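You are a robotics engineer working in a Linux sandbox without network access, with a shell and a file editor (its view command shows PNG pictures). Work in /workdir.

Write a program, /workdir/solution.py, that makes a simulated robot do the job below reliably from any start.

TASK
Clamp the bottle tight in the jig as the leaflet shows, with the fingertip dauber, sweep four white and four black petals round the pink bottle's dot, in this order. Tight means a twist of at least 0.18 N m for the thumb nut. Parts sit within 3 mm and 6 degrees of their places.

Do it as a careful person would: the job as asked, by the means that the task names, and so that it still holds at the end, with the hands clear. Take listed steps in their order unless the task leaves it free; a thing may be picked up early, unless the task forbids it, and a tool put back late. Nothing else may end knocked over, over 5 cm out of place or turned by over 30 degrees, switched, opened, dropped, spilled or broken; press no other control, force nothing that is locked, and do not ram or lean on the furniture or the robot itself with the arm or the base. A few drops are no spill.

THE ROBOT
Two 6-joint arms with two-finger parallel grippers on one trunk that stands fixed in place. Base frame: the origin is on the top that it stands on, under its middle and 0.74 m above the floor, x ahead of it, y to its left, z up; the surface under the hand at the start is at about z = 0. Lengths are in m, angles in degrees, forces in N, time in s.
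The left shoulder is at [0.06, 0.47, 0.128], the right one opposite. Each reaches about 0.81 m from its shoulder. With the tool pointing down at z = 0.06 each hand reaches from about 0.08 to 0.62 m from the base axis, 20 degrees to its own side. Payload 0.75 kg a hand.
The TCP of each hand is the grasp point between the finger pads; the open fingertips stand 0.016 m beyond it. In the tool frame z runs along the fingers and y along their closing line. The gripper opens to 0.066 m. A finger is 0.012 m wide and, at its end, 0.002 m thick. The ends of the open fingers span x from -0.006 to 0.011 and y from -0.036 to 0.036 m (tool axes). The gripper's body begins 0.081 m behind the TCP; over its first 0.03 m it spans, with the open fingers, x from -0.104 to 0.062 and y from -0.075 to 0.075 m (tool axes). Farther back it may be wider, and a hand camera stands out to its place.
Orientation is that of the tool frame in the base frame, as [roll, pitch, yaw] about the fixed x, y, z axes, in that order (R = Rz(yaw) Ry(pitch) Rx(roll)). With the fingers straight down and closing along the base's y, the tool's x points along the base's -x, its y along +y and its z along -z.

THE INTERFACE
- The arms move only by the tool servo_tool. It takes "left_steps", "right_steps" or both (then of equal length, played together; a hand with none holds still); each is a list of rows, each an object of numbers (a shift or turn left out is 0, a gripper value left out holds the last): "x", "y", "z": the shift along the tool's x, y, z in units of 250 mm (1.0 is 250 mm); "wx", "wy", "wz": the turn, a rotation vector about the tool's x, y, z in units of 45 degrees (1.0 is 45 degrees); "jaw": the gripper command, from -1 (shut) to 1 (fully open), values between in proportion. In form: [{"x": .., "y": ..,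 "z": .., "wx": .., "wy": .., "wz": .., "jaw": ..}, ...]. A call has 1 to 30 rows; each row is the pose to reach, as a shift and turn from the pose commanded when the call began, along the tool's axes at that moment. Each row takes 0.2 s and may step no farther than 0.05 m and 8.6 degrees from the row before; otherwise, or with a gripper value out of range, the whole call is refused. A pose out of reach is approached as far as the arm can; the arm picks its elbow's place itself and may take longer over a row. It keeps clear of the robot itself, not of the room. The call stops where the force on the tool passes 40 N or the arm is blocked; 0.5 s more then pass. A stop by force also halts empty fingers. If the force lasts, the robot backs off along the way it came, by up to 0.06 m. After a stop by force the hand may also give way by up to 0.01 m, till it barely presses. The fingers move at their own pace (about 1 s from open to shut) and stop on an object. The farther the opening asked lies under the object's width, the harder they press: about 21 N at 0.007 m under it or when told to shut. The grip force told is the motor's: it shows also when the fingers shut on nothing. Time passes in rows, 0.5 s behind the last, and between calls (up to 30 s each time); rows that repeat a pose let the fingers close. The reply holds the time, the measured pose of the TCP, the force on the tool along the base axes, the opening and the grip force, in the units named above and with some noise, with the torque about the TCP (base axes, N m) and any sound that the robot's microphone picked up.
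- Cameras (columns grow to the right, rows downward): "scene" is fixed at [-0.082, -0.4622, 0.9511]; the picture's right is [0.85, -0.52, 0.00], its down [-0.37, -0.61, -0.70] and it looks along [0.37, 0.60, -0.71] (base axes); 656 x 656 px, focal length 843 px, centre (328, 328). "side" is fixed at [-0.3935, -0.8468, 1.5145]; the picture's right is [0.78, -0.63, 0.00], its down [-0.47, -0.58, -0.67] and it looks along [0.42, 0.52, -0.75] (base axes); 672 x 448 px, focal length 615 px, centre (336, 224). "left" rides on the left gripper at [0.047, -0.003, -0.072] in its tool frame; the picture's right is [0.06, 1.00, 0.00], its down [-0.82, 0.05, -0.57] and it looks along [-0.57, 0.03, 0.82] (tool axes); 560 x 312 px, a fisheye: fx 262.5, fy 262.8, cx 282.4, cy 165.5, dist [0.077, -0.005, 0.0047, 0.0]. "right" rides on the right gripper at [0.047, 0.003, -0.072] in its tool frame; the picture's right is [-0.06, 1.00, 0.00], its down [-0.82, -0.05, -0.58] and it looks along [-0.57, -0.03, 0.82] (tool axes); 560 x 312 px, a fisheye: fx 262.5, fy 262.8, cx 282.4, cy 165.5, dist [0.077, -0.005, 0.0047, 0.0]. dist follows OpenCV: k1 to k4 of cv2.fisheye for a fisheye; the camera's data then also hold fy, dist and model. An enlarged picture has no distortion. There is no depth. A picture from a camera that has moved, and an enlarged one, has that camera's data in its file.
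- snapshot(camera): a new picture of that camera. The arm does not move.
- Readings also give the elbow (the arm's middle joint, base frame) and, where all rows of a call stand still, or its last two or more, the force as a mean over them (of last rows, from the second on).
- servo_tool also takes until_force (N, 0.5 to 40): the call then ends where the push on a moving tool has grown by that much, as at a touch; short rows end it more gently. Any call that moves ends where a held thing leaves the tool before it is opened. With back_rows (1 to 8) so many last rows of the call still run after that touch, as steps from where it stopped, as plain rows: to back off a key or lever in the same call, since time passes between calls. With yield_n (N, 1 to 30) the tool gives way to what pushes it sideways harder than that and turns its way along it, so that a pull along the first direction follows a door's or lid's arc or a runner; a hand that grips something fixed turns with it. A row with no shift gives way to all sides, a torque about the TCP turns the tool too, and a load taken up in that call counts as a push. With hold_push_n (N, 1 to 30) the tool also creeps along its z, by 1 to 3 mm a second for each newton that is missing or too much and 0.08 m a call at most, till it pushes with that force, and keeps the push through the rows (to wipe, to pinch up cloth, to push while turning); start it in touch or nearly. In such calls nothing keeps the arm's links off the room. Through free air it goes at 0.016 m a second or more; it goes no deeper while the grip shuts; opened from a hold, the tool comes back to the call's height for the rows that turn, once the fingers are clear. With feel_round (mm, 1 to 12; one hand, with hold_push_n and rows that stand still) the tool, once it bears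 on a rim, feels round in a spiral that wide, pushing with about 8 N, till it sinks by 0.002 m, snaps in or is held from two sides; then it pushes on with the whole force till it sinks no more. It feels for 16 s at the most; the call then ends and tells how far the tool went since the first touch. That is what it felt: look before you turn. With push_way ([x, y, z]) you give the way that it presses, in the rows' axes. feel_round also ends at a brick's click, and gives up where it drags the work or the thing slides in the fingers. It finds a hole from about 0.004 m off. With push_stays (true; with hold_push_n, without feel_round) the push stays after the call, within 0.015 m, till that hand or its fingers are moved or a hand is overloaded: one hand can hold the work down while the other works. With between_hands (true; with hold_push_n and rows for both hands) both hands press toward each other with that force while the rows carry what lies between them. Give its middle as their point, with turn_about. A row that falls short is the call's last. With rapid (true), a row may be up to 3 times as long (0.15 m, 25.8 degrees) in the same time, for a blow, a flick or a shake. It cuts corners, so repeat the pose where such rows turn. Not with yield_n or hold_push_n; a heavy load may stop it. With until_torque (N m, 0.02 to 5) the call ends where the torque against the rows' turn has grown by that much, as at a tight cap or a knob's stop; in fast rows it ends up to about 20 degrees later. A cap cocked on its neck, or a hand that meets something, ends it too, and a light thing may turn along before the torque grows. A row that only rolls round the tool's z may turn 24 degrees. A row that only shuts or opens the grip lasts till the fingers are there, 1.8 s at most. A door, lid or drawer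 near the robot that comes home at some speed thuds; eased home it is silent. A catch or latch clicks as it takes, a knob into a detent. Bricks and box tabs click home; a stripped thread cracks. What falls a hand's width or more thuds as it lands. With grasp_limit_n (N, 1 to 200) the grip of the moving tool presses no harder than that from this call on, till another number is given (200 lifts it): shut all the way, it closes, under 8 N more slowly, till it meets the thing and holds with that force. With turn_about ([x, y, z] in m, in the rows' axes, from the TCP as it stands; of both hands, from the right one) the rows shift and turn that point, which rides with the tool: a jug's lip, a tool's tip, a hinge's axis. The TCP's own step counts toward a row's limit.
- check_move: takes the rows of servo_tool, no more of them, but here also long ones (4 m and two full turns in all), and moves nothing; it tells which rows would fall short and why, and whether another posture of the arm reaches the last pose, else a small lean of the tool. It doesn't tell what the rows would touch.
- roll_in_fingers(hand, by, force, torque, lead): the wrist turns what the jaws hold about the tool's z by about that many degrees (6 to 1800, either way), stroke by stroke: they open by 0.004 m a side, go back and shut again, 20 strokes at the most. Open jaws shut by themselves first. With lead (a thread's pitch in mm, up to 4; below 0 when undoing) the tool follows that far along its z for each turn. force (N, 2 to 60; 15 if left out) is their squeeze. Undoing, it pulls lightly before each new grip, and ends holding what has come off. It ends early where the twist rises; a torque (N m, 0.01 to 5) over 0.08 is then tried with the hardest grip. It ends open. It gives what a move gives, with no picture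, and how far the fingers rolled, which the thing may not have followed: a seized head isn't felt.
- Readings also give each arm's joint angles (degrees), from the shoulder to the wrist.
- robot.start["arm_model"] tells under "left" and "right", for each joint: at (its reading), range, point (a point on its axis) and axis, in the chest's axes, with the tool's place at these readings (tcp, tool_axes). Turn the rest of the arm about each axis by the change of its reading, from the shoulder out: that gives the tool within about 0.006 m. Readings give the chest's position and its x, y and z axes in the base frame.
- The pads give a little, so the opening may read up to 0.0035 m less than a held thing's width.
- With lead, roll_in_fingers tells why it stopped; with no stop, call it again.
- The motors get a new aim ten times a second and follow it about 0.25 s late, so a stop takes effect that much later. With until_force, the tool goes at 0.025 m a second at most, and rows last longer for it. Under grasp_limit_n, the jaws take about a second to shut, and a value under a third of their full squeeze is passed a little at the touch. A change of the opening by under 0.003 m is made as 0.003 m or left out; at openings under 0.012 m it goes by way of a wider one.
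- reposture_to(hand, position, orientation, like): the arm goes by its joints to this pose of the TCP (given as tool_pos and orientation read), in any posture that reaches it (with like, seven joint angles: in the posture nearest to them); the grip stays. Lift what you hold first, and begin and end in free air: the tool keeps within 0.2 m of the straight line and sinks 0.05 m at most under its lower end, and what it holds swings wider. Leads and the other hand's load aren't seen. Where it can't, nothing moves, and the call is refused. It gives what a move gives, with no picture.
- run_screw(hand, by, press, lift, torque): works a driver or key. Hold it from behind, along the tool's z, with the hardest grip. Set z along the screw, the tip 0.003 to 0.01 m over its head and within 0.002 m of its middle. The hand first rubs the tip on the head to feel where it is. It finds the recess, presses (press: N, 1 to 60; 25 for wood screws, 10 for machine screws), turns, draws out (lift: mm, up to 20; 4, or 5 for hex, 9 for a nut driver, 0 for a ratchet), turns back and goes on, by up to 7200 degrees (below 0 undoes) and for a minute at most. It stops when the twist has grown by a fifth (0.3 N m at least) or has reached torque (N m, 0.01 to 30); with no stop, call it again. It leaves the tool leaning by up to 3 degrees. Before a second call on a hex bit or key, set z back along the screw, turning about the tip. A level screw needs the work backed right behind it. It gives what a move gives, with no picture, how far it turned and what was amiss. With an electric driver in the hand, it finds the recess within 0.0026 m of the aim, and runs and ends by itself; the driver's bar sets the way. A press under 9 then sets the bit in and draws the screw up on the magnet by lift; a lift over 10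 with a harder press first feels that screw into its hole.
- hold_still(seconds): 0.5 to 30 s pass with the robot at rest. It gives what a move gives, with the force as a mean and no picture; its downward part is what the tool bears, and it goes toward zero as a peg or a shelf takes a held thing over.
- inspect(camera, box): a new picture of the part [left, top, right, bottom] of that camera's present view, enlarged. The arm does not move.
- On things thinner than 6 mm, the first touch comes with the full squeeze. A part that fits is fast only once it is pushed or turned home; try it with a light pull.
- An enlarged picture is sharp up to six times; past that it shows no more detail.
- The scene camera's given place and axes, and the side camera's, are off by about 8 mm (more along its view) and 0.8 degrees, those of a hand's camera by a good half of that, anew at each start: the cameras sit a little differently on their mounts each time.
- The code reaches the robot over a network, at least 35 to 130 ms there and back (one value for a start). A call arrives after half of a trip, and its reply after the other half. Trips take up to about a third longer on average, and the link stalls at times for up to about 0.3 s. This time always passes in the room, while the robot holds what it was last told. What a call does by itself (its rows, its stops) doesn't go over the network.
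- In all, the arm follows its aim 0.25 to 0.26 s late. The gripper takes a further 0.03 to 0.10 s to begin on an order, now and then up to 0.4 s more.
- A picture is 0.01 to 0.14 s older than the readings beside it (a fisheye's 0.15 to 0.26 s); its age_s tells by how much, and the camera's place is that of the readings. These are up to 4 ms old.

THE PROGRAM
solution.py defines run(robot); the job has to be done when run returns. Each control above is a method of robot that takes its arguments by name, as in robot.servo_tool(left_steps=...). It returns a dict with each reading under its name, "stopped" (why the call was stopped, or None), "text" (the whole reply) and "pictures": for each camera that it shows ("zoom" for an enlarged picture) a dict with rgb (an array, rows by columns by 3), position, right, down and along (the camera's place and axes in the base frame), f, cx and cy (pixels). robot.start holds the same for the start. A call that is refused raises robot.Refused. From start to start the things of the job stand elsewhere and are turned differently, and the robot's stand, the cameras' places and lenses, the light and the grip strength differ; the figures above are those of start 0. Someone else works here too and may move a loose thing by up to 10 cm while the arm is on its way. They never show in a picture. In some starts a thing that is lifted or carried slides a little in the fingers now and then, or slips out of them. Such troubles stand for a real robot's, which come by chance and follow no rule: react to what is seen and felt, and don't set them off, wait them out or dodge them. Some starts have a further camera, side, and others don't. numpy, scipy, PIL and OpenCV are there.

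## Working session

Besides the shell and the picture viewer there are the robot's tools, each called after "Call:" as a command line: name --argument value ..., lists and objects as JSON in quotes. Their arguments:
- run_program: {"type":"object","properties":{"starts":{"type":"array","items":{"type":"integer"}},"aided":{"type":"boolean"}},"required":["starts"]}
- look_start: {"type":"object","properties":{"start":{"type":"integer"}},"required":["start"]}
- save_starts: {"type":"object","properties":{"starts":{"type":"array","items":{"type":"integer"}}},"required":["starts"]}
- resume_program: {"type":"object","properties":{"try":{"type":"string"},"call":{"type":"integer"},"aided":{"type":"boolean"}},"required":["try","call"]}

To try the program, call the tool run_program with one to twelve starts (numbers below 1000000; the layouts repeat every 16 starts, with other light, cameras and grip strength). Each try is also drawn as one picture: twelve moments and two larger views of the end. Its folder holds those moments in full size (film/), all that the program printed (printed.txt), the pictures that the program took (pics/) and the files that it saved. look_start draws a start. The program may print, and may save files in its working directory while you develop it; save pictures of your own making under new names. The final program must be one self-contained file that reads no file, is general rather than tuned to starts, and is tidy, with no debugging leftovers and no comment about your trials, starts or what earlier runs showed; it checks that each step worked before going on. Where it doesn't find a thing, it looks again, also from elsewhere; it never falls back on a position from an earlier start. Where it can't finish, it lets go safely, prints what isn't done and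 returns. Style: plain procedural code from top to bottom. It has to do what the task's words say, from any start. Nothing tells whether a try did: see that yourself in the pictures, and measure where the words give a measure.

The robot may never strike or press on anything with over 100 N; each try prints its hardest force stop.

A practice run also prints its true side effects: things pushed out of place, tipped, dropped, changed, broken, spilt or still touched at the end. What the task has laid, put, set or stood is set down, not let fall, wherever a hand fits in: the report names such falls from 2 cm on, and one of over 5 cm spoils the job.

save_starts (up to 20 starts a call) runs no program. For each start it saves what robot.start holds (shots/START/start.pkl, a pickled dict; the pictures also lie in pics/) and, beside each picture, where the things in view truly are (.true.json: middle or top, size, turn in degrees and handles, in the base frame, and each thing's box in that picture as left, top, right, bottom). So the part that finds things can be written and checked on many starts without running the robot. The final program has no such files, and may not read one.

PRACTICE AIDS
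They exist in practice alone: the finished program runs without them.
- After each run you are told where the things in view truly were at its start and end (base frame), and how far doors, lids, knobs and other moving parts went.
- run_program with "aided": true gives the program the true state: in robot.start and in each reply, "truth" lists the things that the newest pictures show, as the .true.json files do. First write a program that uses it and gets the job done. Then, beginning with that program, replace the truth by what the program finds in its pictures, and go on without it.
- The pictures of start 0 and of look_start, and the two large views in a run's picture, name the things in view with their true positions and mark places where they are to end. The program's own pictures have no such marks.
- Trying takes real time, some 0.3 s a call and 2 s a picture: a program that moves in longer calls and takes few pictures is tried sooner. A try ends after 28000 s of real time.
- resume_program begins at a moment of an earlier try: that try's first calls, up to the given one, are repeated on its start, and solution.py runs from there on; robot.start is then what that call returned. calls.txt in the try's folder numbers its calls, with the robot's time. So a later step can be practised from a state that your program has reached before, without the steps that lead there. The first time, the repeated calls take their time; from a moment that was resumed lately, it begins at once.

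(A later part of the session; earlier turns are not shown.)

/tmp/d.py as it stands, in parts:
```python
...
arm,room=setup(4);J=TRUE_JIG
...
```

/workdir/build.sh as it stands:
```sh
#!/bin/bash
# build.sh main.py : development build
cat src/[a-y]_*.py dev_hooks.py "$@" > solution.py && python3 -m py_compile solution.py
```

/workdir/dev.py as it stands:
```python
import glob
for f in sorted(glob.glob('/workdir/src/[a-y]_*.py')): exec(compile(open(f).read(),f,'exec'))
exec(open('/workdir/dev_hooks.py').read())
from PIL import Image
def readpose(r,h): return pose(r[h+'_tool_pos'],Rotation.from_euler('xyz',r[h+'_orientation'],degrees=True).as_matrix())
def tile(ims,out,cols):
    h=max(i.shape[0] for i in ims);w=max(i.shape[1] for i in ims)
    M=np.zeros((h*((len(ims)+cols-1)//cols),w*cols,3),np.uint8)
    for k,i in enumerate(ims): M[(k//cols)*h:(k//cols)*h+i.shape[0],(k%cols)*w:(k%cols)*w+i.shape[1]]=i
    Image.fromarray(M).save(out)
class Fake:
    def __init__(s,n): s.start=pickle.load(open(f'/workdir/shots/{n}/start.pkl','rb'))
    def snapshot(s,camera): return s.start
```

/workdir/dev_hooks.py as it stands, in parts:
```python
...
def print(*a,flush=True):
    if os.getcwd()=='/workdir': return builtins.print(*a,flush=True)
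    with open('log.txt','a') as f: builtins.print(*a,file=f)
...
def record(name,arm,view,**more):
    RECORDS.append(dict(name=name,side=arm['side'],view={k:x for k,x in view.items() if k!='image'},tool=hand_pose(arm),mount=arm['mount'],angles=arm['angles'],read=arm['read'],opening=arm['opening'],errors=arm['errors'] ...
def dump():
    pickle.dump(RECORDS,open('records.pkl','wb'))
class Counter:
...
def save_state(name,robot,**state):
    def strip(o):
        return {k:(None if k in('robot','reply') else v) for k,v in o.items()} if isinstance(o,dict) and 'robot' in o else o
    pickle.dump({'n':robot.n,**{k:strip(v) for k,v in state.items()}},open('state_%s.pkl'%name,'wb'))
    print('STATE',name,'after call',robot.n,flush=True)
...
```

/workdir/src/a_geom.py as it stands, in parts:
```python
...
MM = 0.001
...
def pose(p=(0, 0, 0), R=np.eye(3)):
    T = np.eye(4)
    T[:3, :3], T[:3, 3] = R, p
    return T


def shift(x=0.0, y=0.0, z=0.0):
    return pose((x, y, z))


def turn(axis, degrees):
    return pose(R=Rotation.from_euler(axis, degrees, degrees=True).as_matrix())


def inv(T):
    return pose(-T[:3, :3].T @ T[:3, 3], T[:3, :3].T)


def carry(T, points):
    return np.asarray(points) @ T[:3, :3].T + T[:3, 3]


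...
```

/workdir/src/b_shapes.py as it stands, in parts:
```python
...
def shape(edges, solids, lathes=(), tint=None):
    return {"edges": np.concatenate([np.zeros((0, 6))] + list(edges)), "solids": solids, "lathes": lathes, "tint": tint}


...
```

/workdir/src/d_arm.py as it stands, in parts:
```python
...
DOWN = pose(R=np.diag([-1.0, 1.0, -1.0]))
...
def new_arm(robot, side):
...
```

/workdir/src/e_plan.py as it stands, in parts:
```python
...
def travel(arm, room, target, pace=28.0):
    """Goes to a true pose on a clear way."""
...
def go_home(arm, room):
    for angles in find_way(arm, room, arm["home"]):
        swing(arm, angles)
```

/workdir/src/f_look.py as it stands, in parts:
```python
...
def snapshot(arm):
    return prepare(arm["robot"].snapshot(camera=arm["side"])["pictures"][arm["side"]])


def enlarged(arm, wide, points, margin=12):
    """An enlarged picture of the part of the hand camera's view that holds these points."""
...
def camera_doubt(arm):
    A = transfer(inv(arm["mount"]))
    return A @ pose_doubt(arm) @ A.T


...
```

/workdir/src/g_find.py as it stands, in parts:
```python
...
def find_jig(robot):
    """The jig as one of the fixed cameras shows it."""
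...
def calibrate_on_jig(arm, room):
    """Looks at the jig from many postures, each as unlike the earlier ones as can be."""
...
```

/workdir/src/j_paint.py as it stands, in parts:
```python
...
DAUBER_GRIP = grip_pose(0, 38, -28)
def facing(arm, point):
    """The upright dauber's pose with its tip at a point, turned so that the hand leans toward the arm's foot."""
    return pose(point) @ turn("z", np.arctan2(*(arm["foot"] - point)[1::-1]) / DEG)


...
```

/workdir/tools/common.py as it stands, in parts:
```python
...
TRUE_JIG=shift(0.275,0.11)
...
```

View /workdir/start0/pics/000_scene.png

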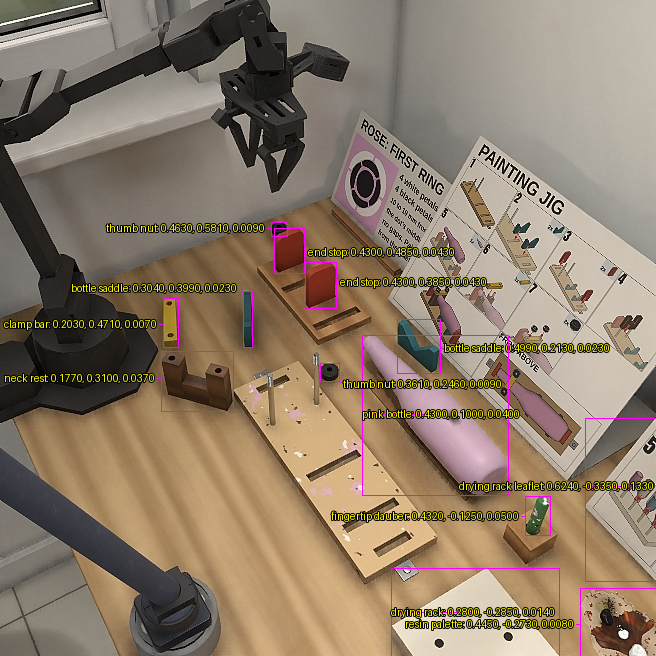

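View /workdir/start0/pics/000_side.png

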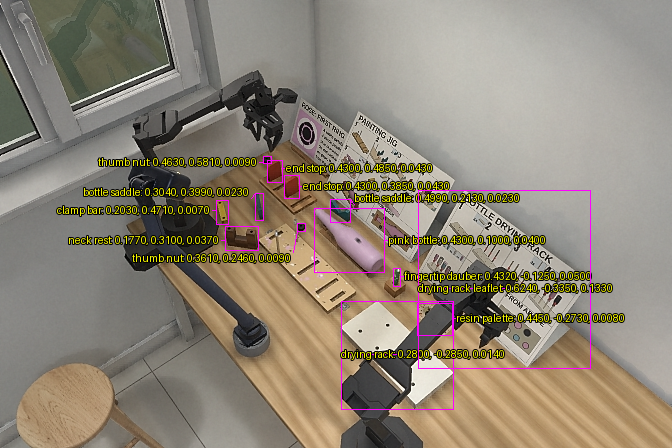

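```bash
cd /workdir; ls runs/023_start0 | grep -v '^k[0-9]' | head -30; ls runs/030_start0 | grep -v '^k[0-9]'; ls shots/0 shots/0/pics; cat shots/0/pics/000_scene.true.json | python3 -c "
import json,sys
d=json.load(sys.stdin)
for t in (d if isinstance(d,list) else d.get('things',d)): print(t)
"; ls pics | head -30; for d in runs/*/; do echo -n "$d "; ls $d | grep -c records.pkl; done | tr '\n' ' '
```

```text
calls.txt
film
film.png
log.txt
pics
printed.txt
records.pkl
solution.py
state_bar90.pkl
state_bottle0.pkl
state_nut126.pkl
state_nut54.pkl
state_paint.pkl
state_rest90.pkl
state_saddle-105.pkl
state_saddle-15.pkl
state_stop-154.pkl
state_stop154.pkl
calls.txt
data.pkl
film
film.png
log.txt
pics
printed.txt
records.pkl
solution.py
shots/0:
pics
start.pkl

shots/0/pics:
000_left.json
000_left.png
000_left.true.json
000_right.json
000_right.png
000_right.true.json
000_scene.json
000_scene.png
000_scene.true.json
000_side.json
000_side.png
000_side.true.json
{'name': 'bottle saddle', 'centre': [0.499, 0.213, 0.023], 'size': [0.012, 0.08, 0.046], 'yaw': 6.0, 'tilt': 0, 'foot_top_z': [0.0, 0.046], 'box': [397, 319, 440, 373]}
{'name': 'end stop', 'centre': [0.43, 0.485, 0.043], 'size': [0.012, 0.05, 0.078], 'yaw': -90.0, 'tilt': 0, 'foot_top_z': [0.004, 0.082], 'box': [274, 228, 304, 273]}
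{'name': 'bottle saddle', 'centre': [0.304, 0.399, 0.023], 'size': [0.012, 0.08, 0.046], 'yaw': 152.0, 'tilt': 0, 'foot_top_z': [0.0, 0.046], 'box': [243, 291, 252, 347]}
{'name': 'end stop', 'centre': [0.43, 0.385, 0.043], 'size': [0.012, 0.05, 0.078], 'yaw': -90.0, 'tilt': 0, 'foot_top_z': [0.004, 0.082], 'box': [305, 262, 336, 308]}
{'name': 'neck rest', 'centre': [0.177, 0.31, 0.037], 'size': [0.02, 0.096, 0.074], 'yaw': -140.0, 'tilt': 0, 'foot_top_z': [0.0, 0.074], 'box': [161, 351, 233, 411]}
{'name': 'clamp bar', 'centre': [0.203, 0.471, 0.007], 'size': [0.02, 0.096, 0.014], 'yaw': 158.0, 'tilt': 0, 'foot_top_z': [0.0, 0.014], 'box': [163, 298, 178, 347]}
{'name': 'pink bottle', 'centre': [0.43, 0.1, 0.04], 'size': [0.071, 0.071, 0.29], 'yaw': 0.0, 'tilt': 90, 'foot_top_z': [0.003, 0.077], 'box': [362, 335, 508, 495]}
{'name': 'thumb nut', 'centre': [0.361, 0.246, 0.009], 'size': [0.028, 0.028, 0.017], 'yaw': -58.0, 'tilt': 0, 'foot_top_z': [0.0, 0.017], 'box': [320, 363, 339, 381]}
{'name': 'thumb nut', 'centre': [0.463, 0.581, 0.009], 'size': [0.028, 0.028, 0.017], 'yaw': -14.0, 'tilt': 0, 'foot_top_z': [0.0, 0.017], 'box': [271, 222, 287, 236]}
{'name': 'fingertip dauber', 'centre': [0.432, -0.125, 0.05], 'size': [0.016, 0.016, 0.092], 'yaw': -90.0, 'tilt': 2, 'foot_top_z': [0.004, 0.096], 'box': [525, 496, 550, 535]}
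{'name': 'drying rack', 'centre': [0.28, -0.285, 0.014], 'size': [0.3, 0.14, 0.028], 'yaw': -90.0, 'tilt': 0, 'foot_top_z': [0.0, 0.028], 'box': [391, 568, 559, 656]}
{'name': 'resin palette', 'centre': [0.445, -0.273, 0.008], 'size': [0.117, 0.086, 0.016], 'yaw': 82.0, 'tilt': 0, 'foot_top_z': [0.0, 0.016], 'box': [580, 588, 656, 656]}
{'name': 'drying rack leaflet', 'centre': [0.624, -0.335, 0.133], 'size': [0.42, 0.193, 0.265], 'yaw': -90.0, 'tilt': 0, 'foot_top_z': [0.0, 0.265], 'box': [585, 418, 656, 581]}
runs/001_start0/ 0 runs/003_start0/ 0 runs/004_start0/ 0 runs/004_start3/ 0 runs/004_start5/ 0 runs/005_start0/ 0 runs/005_start1/ 0 runs/006_start0/ 0 runs/006_start1/ 0 runs/007_start0/ 0 runs/007_start2/ 0 runs/008_start0/ 0 runs/008_start2/ 0 runs/009_start0/ 1 runs/009_start7/ 1 runs/010_start0/ 1 runs/011_start0/ 1 runs/012_start0/ 1 runs/013_start0/ 1 runs/014_start0/ 1 runs/015_start0/ 1 runs/016_start0/ 1 runs/017_start0/ 0 runs/018_start0/ 0 runs/019_start0/ 1 runs/020_start0/ 1 runs/021_start0/ 1 runs/022_start0/ 1 runs/023_start0/ 1 runs/023_start1/ 1 runs/024_start0/ 1 runs/025_start0/ 1 runs/026_start0/ 1 runs/027_start0/ 0 runs/028_start0/ 1 runs/029_start0/ 1 runs/030_start0/ 1 
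```

```bash
cd /workdir; cat > /tmp/ls_rec.py <<'E'
import pickle,glob,collections
for d in sorted(glob.glob('runs/*/records.pkl')):
    try:
        R=pickle.load(open(d,'rb'));print(d,collections.Counter((r['name'],r['side']) for r in R))
    except Exception as e: print(d,e)
E
python3 /tmp/ls_rec.py; python3 - <<'E'
import pickle,json
for n in range(16):
    d=json.load(open(f'/workdir/shots/{n}/pics/000_scene.true.json'))
    s=pickle.load(open(f'/workdir/shots/{n}/start.pkl','rb'))
    seen={}
    import glob
    for f in glob.glob(f'/workdir/shots/{n}/pics/*.true.json'):
        d=json.load(open(f))
        for t in (d if isinstance(d,list) else d['things']): seen[(t['name'],tuple(t['centre']))]=t
    print(n,list(s['pictures']),[(k[0].split()[-1],k[1][:2],t['yaw']) for k,t in seen.items() if k[0] in('resin palette','fingertip dauber','drying rack','pink bottle','drying rack leaflet')], s['pictures']['scene']['position'])
E
```

```text
runs/009_start0/records.pkl Counter({('calib', 'left'): 1})
runs/009_start7/records.pkl Counter({('survey', 'left'): 8, ('calib', 'left'): 7})
runs/010_start0/records.pkl Counter({('survey', 'left'): 8, ('calib', 'left'): 7})
runs/011_start0/records.pkl Counter({('calib', 'left'): 7})
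runs/012_start0/records.pkl Counter({('bottle', 'left'): 7})
runs/013_start0/records.pkl Counter()
runs/014_start0/records.pkl Counter({('bottle', 'left'): 6})
runs/015_start0/records.pkl Counter({('bottle', 'left'): 3})
runs/016_start0/records.pkl Counter()
runs/019_start0/records.pkl Counter()
runs/020_start0/records.pkl Counter()
runs/021_start0/records.pkl Counter()
runs/022_start0/records.pkl Counter()
runs/023_start0/records.pkl Counter({('calib', 'right'): 7, ('calib', 'left'): 7})
runs/023_start1/records.pkl Counter({('calib', 'right'): 7, ('calib', 'left'): 7})
runs/024_start0/records.pkl Counter({('dauber', 'right'): 2, ('dauberz', 'right'): 2, ('palette', 'right'): 2, ('palettez', 'right'): 2, ('dot', 'right'): 1, ('dotz', 'right'): 1})
runs/025_start0/records.pkl Counter({('z', 'right'): 6, ('w', 'right'): 1})
runs/026_start0/records.pkl Counter({('z', 'right'): 3})
runs/028_start0/records.pkl Counter({('w', 'right'): 14, ('z', 'right'): 14})
runs/029_start0/records.pkl Counter({('w', 'right'): 7, ('z', 'right'): 7})
runs/030_start0/records.pkl Counter({('w', 'right'): 3, ('z', 'right'): 3})
0 ['scene', 'right', 'left', 'side'] [('bottle', (0.43, 0.1), 0.0), ('dauber', (0.432, -0.125), -90.0), ('rack', (0.28, -0.285), -90.0), ('palette', (0.445, -0.273), 82.0), ('leaflet', (0.624, -0.335), -90.0)] [-0.082  -0.4622  0.9511]
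1 ['scene', 'right', 'left', 'side'] [('bottle', (0.43, 0.1), 0.0), ('dauber', (0.432, -0.125), -90.0), ('rack', (0.28, -0.285), -90.0), ('palette', (0.461, -0.279), 85.0), ('leaflet', (0.624, -0.335), -90.0)] [-0.3192 -0.6997  1.109 ]
2 ['scene', 'right', 'left', 'side'] [('bottle', (0.43, 0.1), 0.0), ('dauber', (0.432, -0.125), -90.0), ('rack', (0.28, -0.285), -90.0), ('palette', (0.442, -0.254), 99.0), ('leaflet', (0.624, -0.335), -90.0)] [-0.2884 -0.7495  1.0931]
3 ['scene', 'right', 'left', 'side'] [('bottle', (0.43, 0.1), 0.0), ('dauber', (0.432, -0.125), -90.0), ('rack', (0.28, -0.285), -90.0), ('palette', (0.42, -0.23), 93.0), ('leaflet', (0.624, -0.335), -90.0)] [-0.4312 -0.7661  1.0823]
4 ['scene', 'right', 'left', 'side'] [('bottle', (0.43, 0.1), 0.0), ('dauber', (0.432, -0.125), -90.0), ('rack', (0.28, -0.285), -90.0), ('palette', (0.426, -0.295), 81.0), ('leaflet', (0.624, -0.335), -90.0)] [ 0.5079 -0.8484  1.2519]
5 ['scene', 'right', 'left', 'side'] [('bottle', (0.43, 0.1), 0.0), ('dauber', (0.432, -0.125), -90.0), ('rack', (0.28, -0.285), -90.0), ('leaflet', (0.624, -0.335), -90.0), ('palette', (0.442, -0.235), 77.0)] [-0.2227 -0.3911  1.0328]
6 ['scene', 'right', 'left', 'side'] [('bottle', (0.43, 0.1), 0.0), ('dauber', (0.432, -0.125), -90.0), ('rack', (0.28, -0.285), -90.0), ('leaflet', (0.624, -0.335), -90.0), ('palette', (0.456, -0.229), 98.0)] [-0.26   -0.4475  0.9812]
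7 ['scene', 'right', 'left', 'side'] [('bottle', (0.43, 0.1), 0.0), ('dauber', (0.432, -0.125), -90.0), ('rack', (0.28, -0.285), -90.0), ('leaflet', (0.624, -0.335), -90.0), ('palette', (0.462, -0.232), 90.0)] [-0.4048 -0.8453  1.0287]
8 ['scene', 'right', 'left', 'side'] [('bottle', (0.43, 0.1), 0.0), ('dauber', (0.432, -0.125), -90.0), ('rack', (0.28, -0.285), -90.0), ('palette', (0.429, -0.293), 75.0), ('leaflet', (0.624, -0.335), -90.0)] [-0.104  -0.6261  0.8958]
9 ['scene', 'right', 'left', 'side'] [('bottle', (0.43, 0.1), 0.0), ('dauber', (0.432, -0.125), -90.0), ('rack', (0.28, -0.285), -90.0), ('palette', (0.437, -0.267), 56.0), ('leaflet', (0.624, -0.335), -90.0)] [-0.1116 -0.4834  0.9307]
10 ['scene', 'right', 'left', 'side'] [('bottle', (0.43, 0.1), 0.0), ('dauber', (0.432, -0.125), -90.0), ('rack', (0.28, -0.285), -90.0), ('palette', (0.433, -0.262), 104.0), ('leaflet', (0.624, -0.335), -90.0)] [-0.3274 -0.4976  0.8446]
11 ['scene', 'right', 'left', 'side'] [('bottle', (0.43, 0.1), 0.0), ('dauber', (0.432, -0.125), -90.0), ('rack', (0.28, -0.285), -90.0), ('palette', (0.447, -0.266), 112.0), ('leaflet', (0.624, -0.335), -90.0)] [-0.2737 -0.5874  0.7783]
12 ['scene', 'right', 'left', 'side'] [('bottle', (0.43, 0.1), 0.0), ('dauber', (0.432, -0.125), -90.0), ('rack', (0.28, -0.285), -90.0), ('palette', (0.424, -0.28), 89.0), ('leaflet', (0.624, -0.335), -90.0)] [-0.256  -0.7285  1.157 ]
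13 ['scene', 'right', 'left', 'side'] [('bottle', (0.43, 0.1), 0.0), ('dauber', (0.432, -0.125), -90.0), ('rack', (0.28, -0.285), -90.0), ('palette', (0.417, -0.27), 94.0), ('leaflet', (0.624, -0.335), -90.0)] [-0.1778 -0.7145  0.8166]
14 ['scene', 'right', 'left', 'side'] [('bottle', (0.43, 0.1), 0.0), ('dauber', (0.432, -0.125), -90.0), ('rack', (0.28, -0.285), -90.0), ('palette', (0.425, -0.259), 97.0), ('leaflet', (0.624, -0.335), -90.0)] [-0.0592 -0.5079  0.9177]
15 ['scene', 'right', 'left', 'side'] [('bottle', (0.43, 0.1), 0.0), ('dauber', (0.432, -0.125), -90.0), ('rack', (0.28, -0.285), -90.0), ('palette', (0.451, -0.26), 92.0), ('leaflet', (0.624, -0.335), -90.0)] [-0.4276 -0.8035  1.0003]
```

```bash
cd /workdir; cat > /tmp/v1.py <<'E'
exec(open('/workdir/dev.py').read())
R=pickle.load(open('runs/010_start0/records.pkl','rb'))
tile([r['view']['rgb'] for r in R if r['name']=='survey'],'/tmp/m.png',3)
R=pickle.load(open('runs/024_start0/records.pkl','rb'))
tile([cv2.resize(r['view']['rgb'],None,fx=560/r['view']['rgb'].shape[1],fy=560/r['view']['rgb'].shape[1]) for r in R if r['name'] in('dauber','palette','palettez','dot')],'/tmp/m2.png',3)
E
python3 /tmp/v1.py
```

```text
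(no output)
```

View /tmp/m.png

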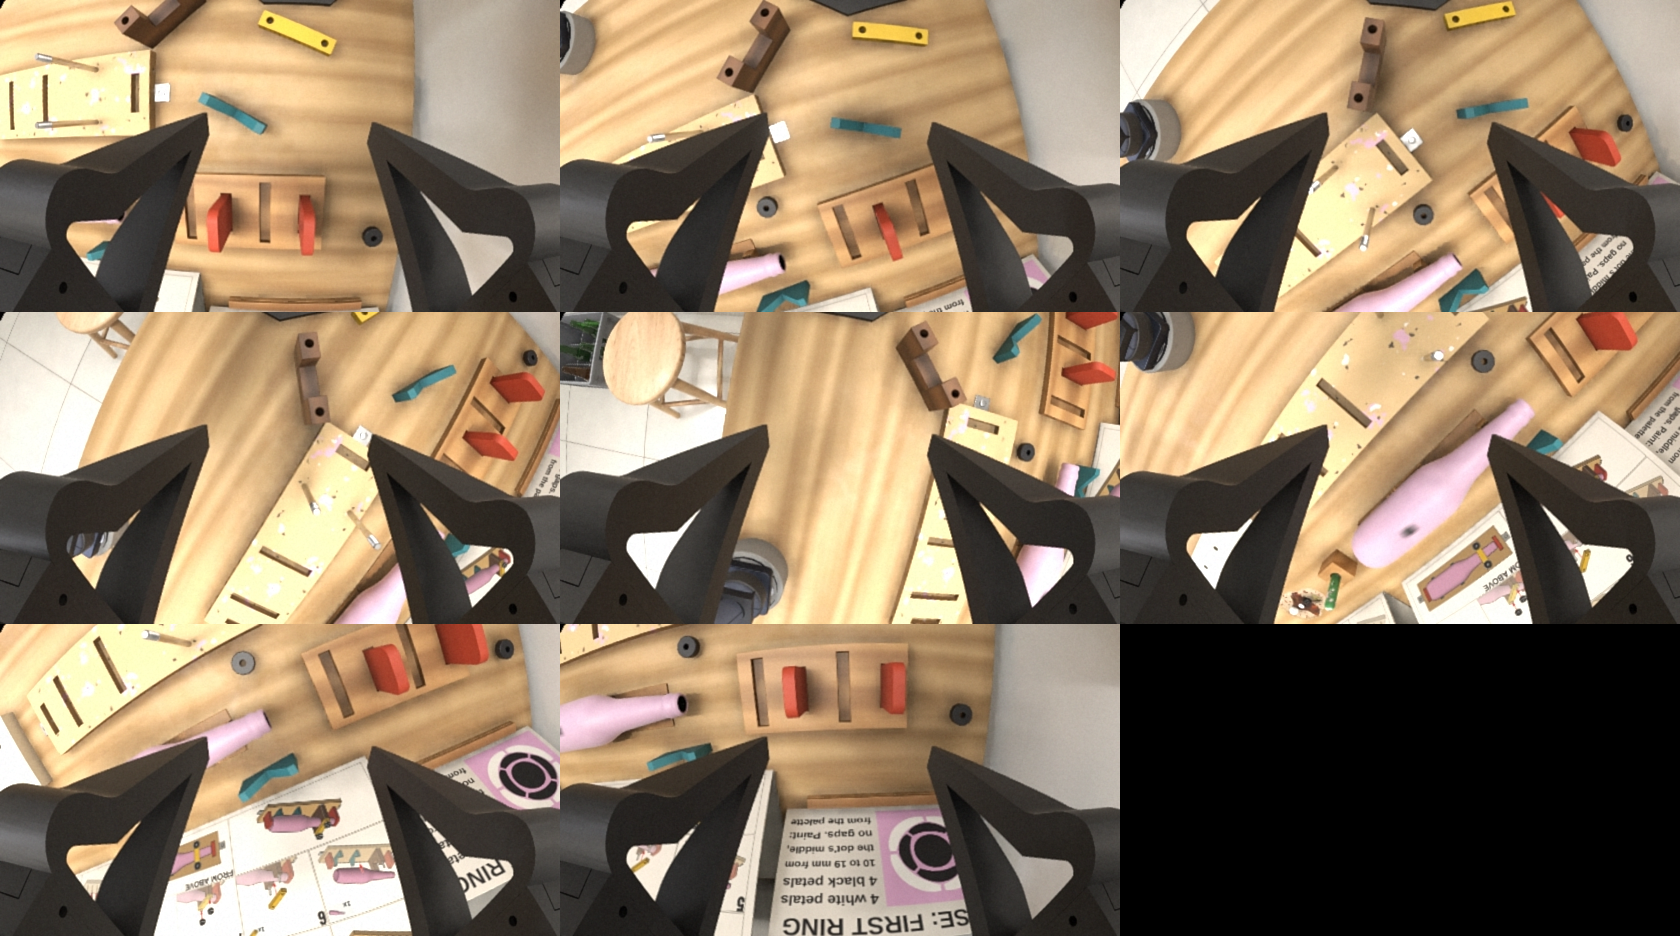

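View /tmp/m2.png

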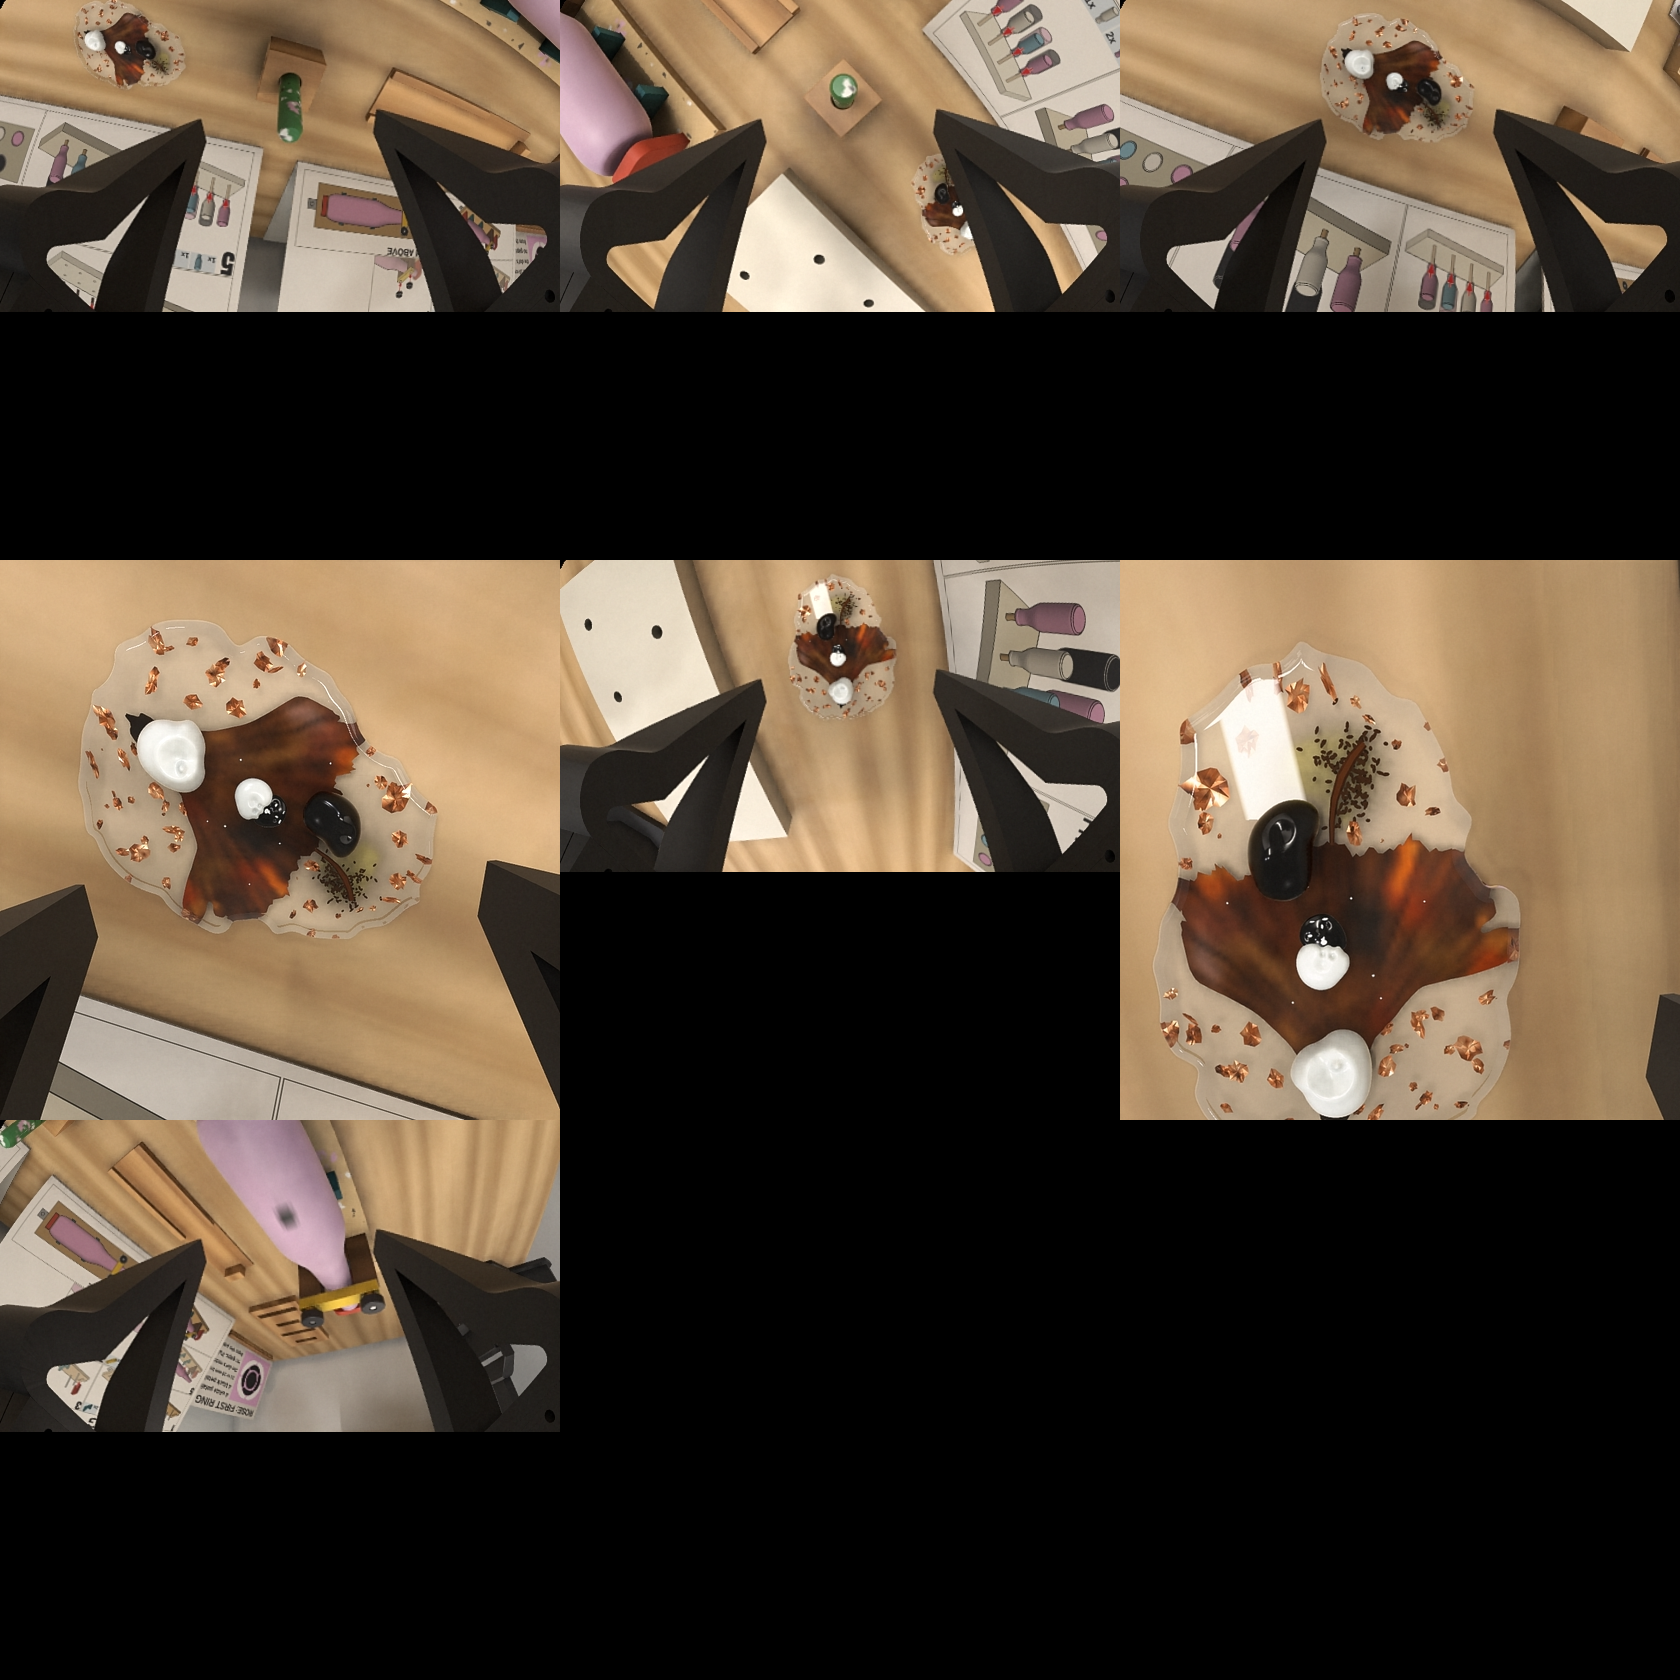

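```bash
cd /workdir; cat > /tmp/x11.py <<'E'
def fan(arm,room,views):
    inward=-np.sign(arm['foot'][1])
    for bearing,radius,lean in views:
        T=pose(arm['foot']+arm['errors'][10:]*MM)@turn('z',inward*bearing)@shift(radius,0,0.25)@turn('y',lean)@DOWN
        travel(arm,room,T); v=snapshot(arm); record('survey',arm,v,doubt=camera_doubt(arm),jig=room['jig']['pose'],foot=arm['foot'])
def run(robot):
    robot=Counter(robot)
    left,right=new_arm(robot,'left'),new_arm(robot,'right')
    jig=find_jig(robot)
    room=dict(jig=jig,fixtures=[jig],parts=[],walls=[])
    try:
        calibrate_on_jig(right,room)
        fan(right,room,((50,.42,10),(28,.40,10),(5,.38,10)))
        F=jig['pose']@inv(TRUE_JIG)
        pal=[t for c in('scene','side') for t in robot.snapshot(camera=c if c in robot.start['pictures'] else 'scene')['truth']+robot.start['truth'] if 'palette' in t['name']]
        P=carry(F,pal[0]['centre'] if pal else (.44,-.26,.008))
        for back in((0.04,0.04,0.07),(0.05,-0.04,0.06)):
            travel(right,room,facing(right,P)@shift(*back)@DAUBER_GRIP)
            v=snapshot(right);record('palette',right,v,jig=jig['pose'],P=P)
            record('palettez',right,enlarged(right,v,np.array([P+[a,b,0] for a in(-.05,.05) for b in(-.05,.05)]),0),jig=jig['pose'],P=P)
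        go_home(right,room)
        calibrate_on_jig(left,room)
        fan(left,room,((82,.27,25),(62,.27,25),(42,.27,25),(22,.27,25),(2,.27,25),(5,.40,10),(28,.42,10),(50,.42,10),(70,.42,15)))
        go_home(left,room)
        save_state('surveyed',robot,left=left,right=right,room=room)
    except Failed as e: print('FAILED',e)
    finally: dump()
E
./build.sh tools/common.py /tmp/x11.py
```

```text
(no output)
```

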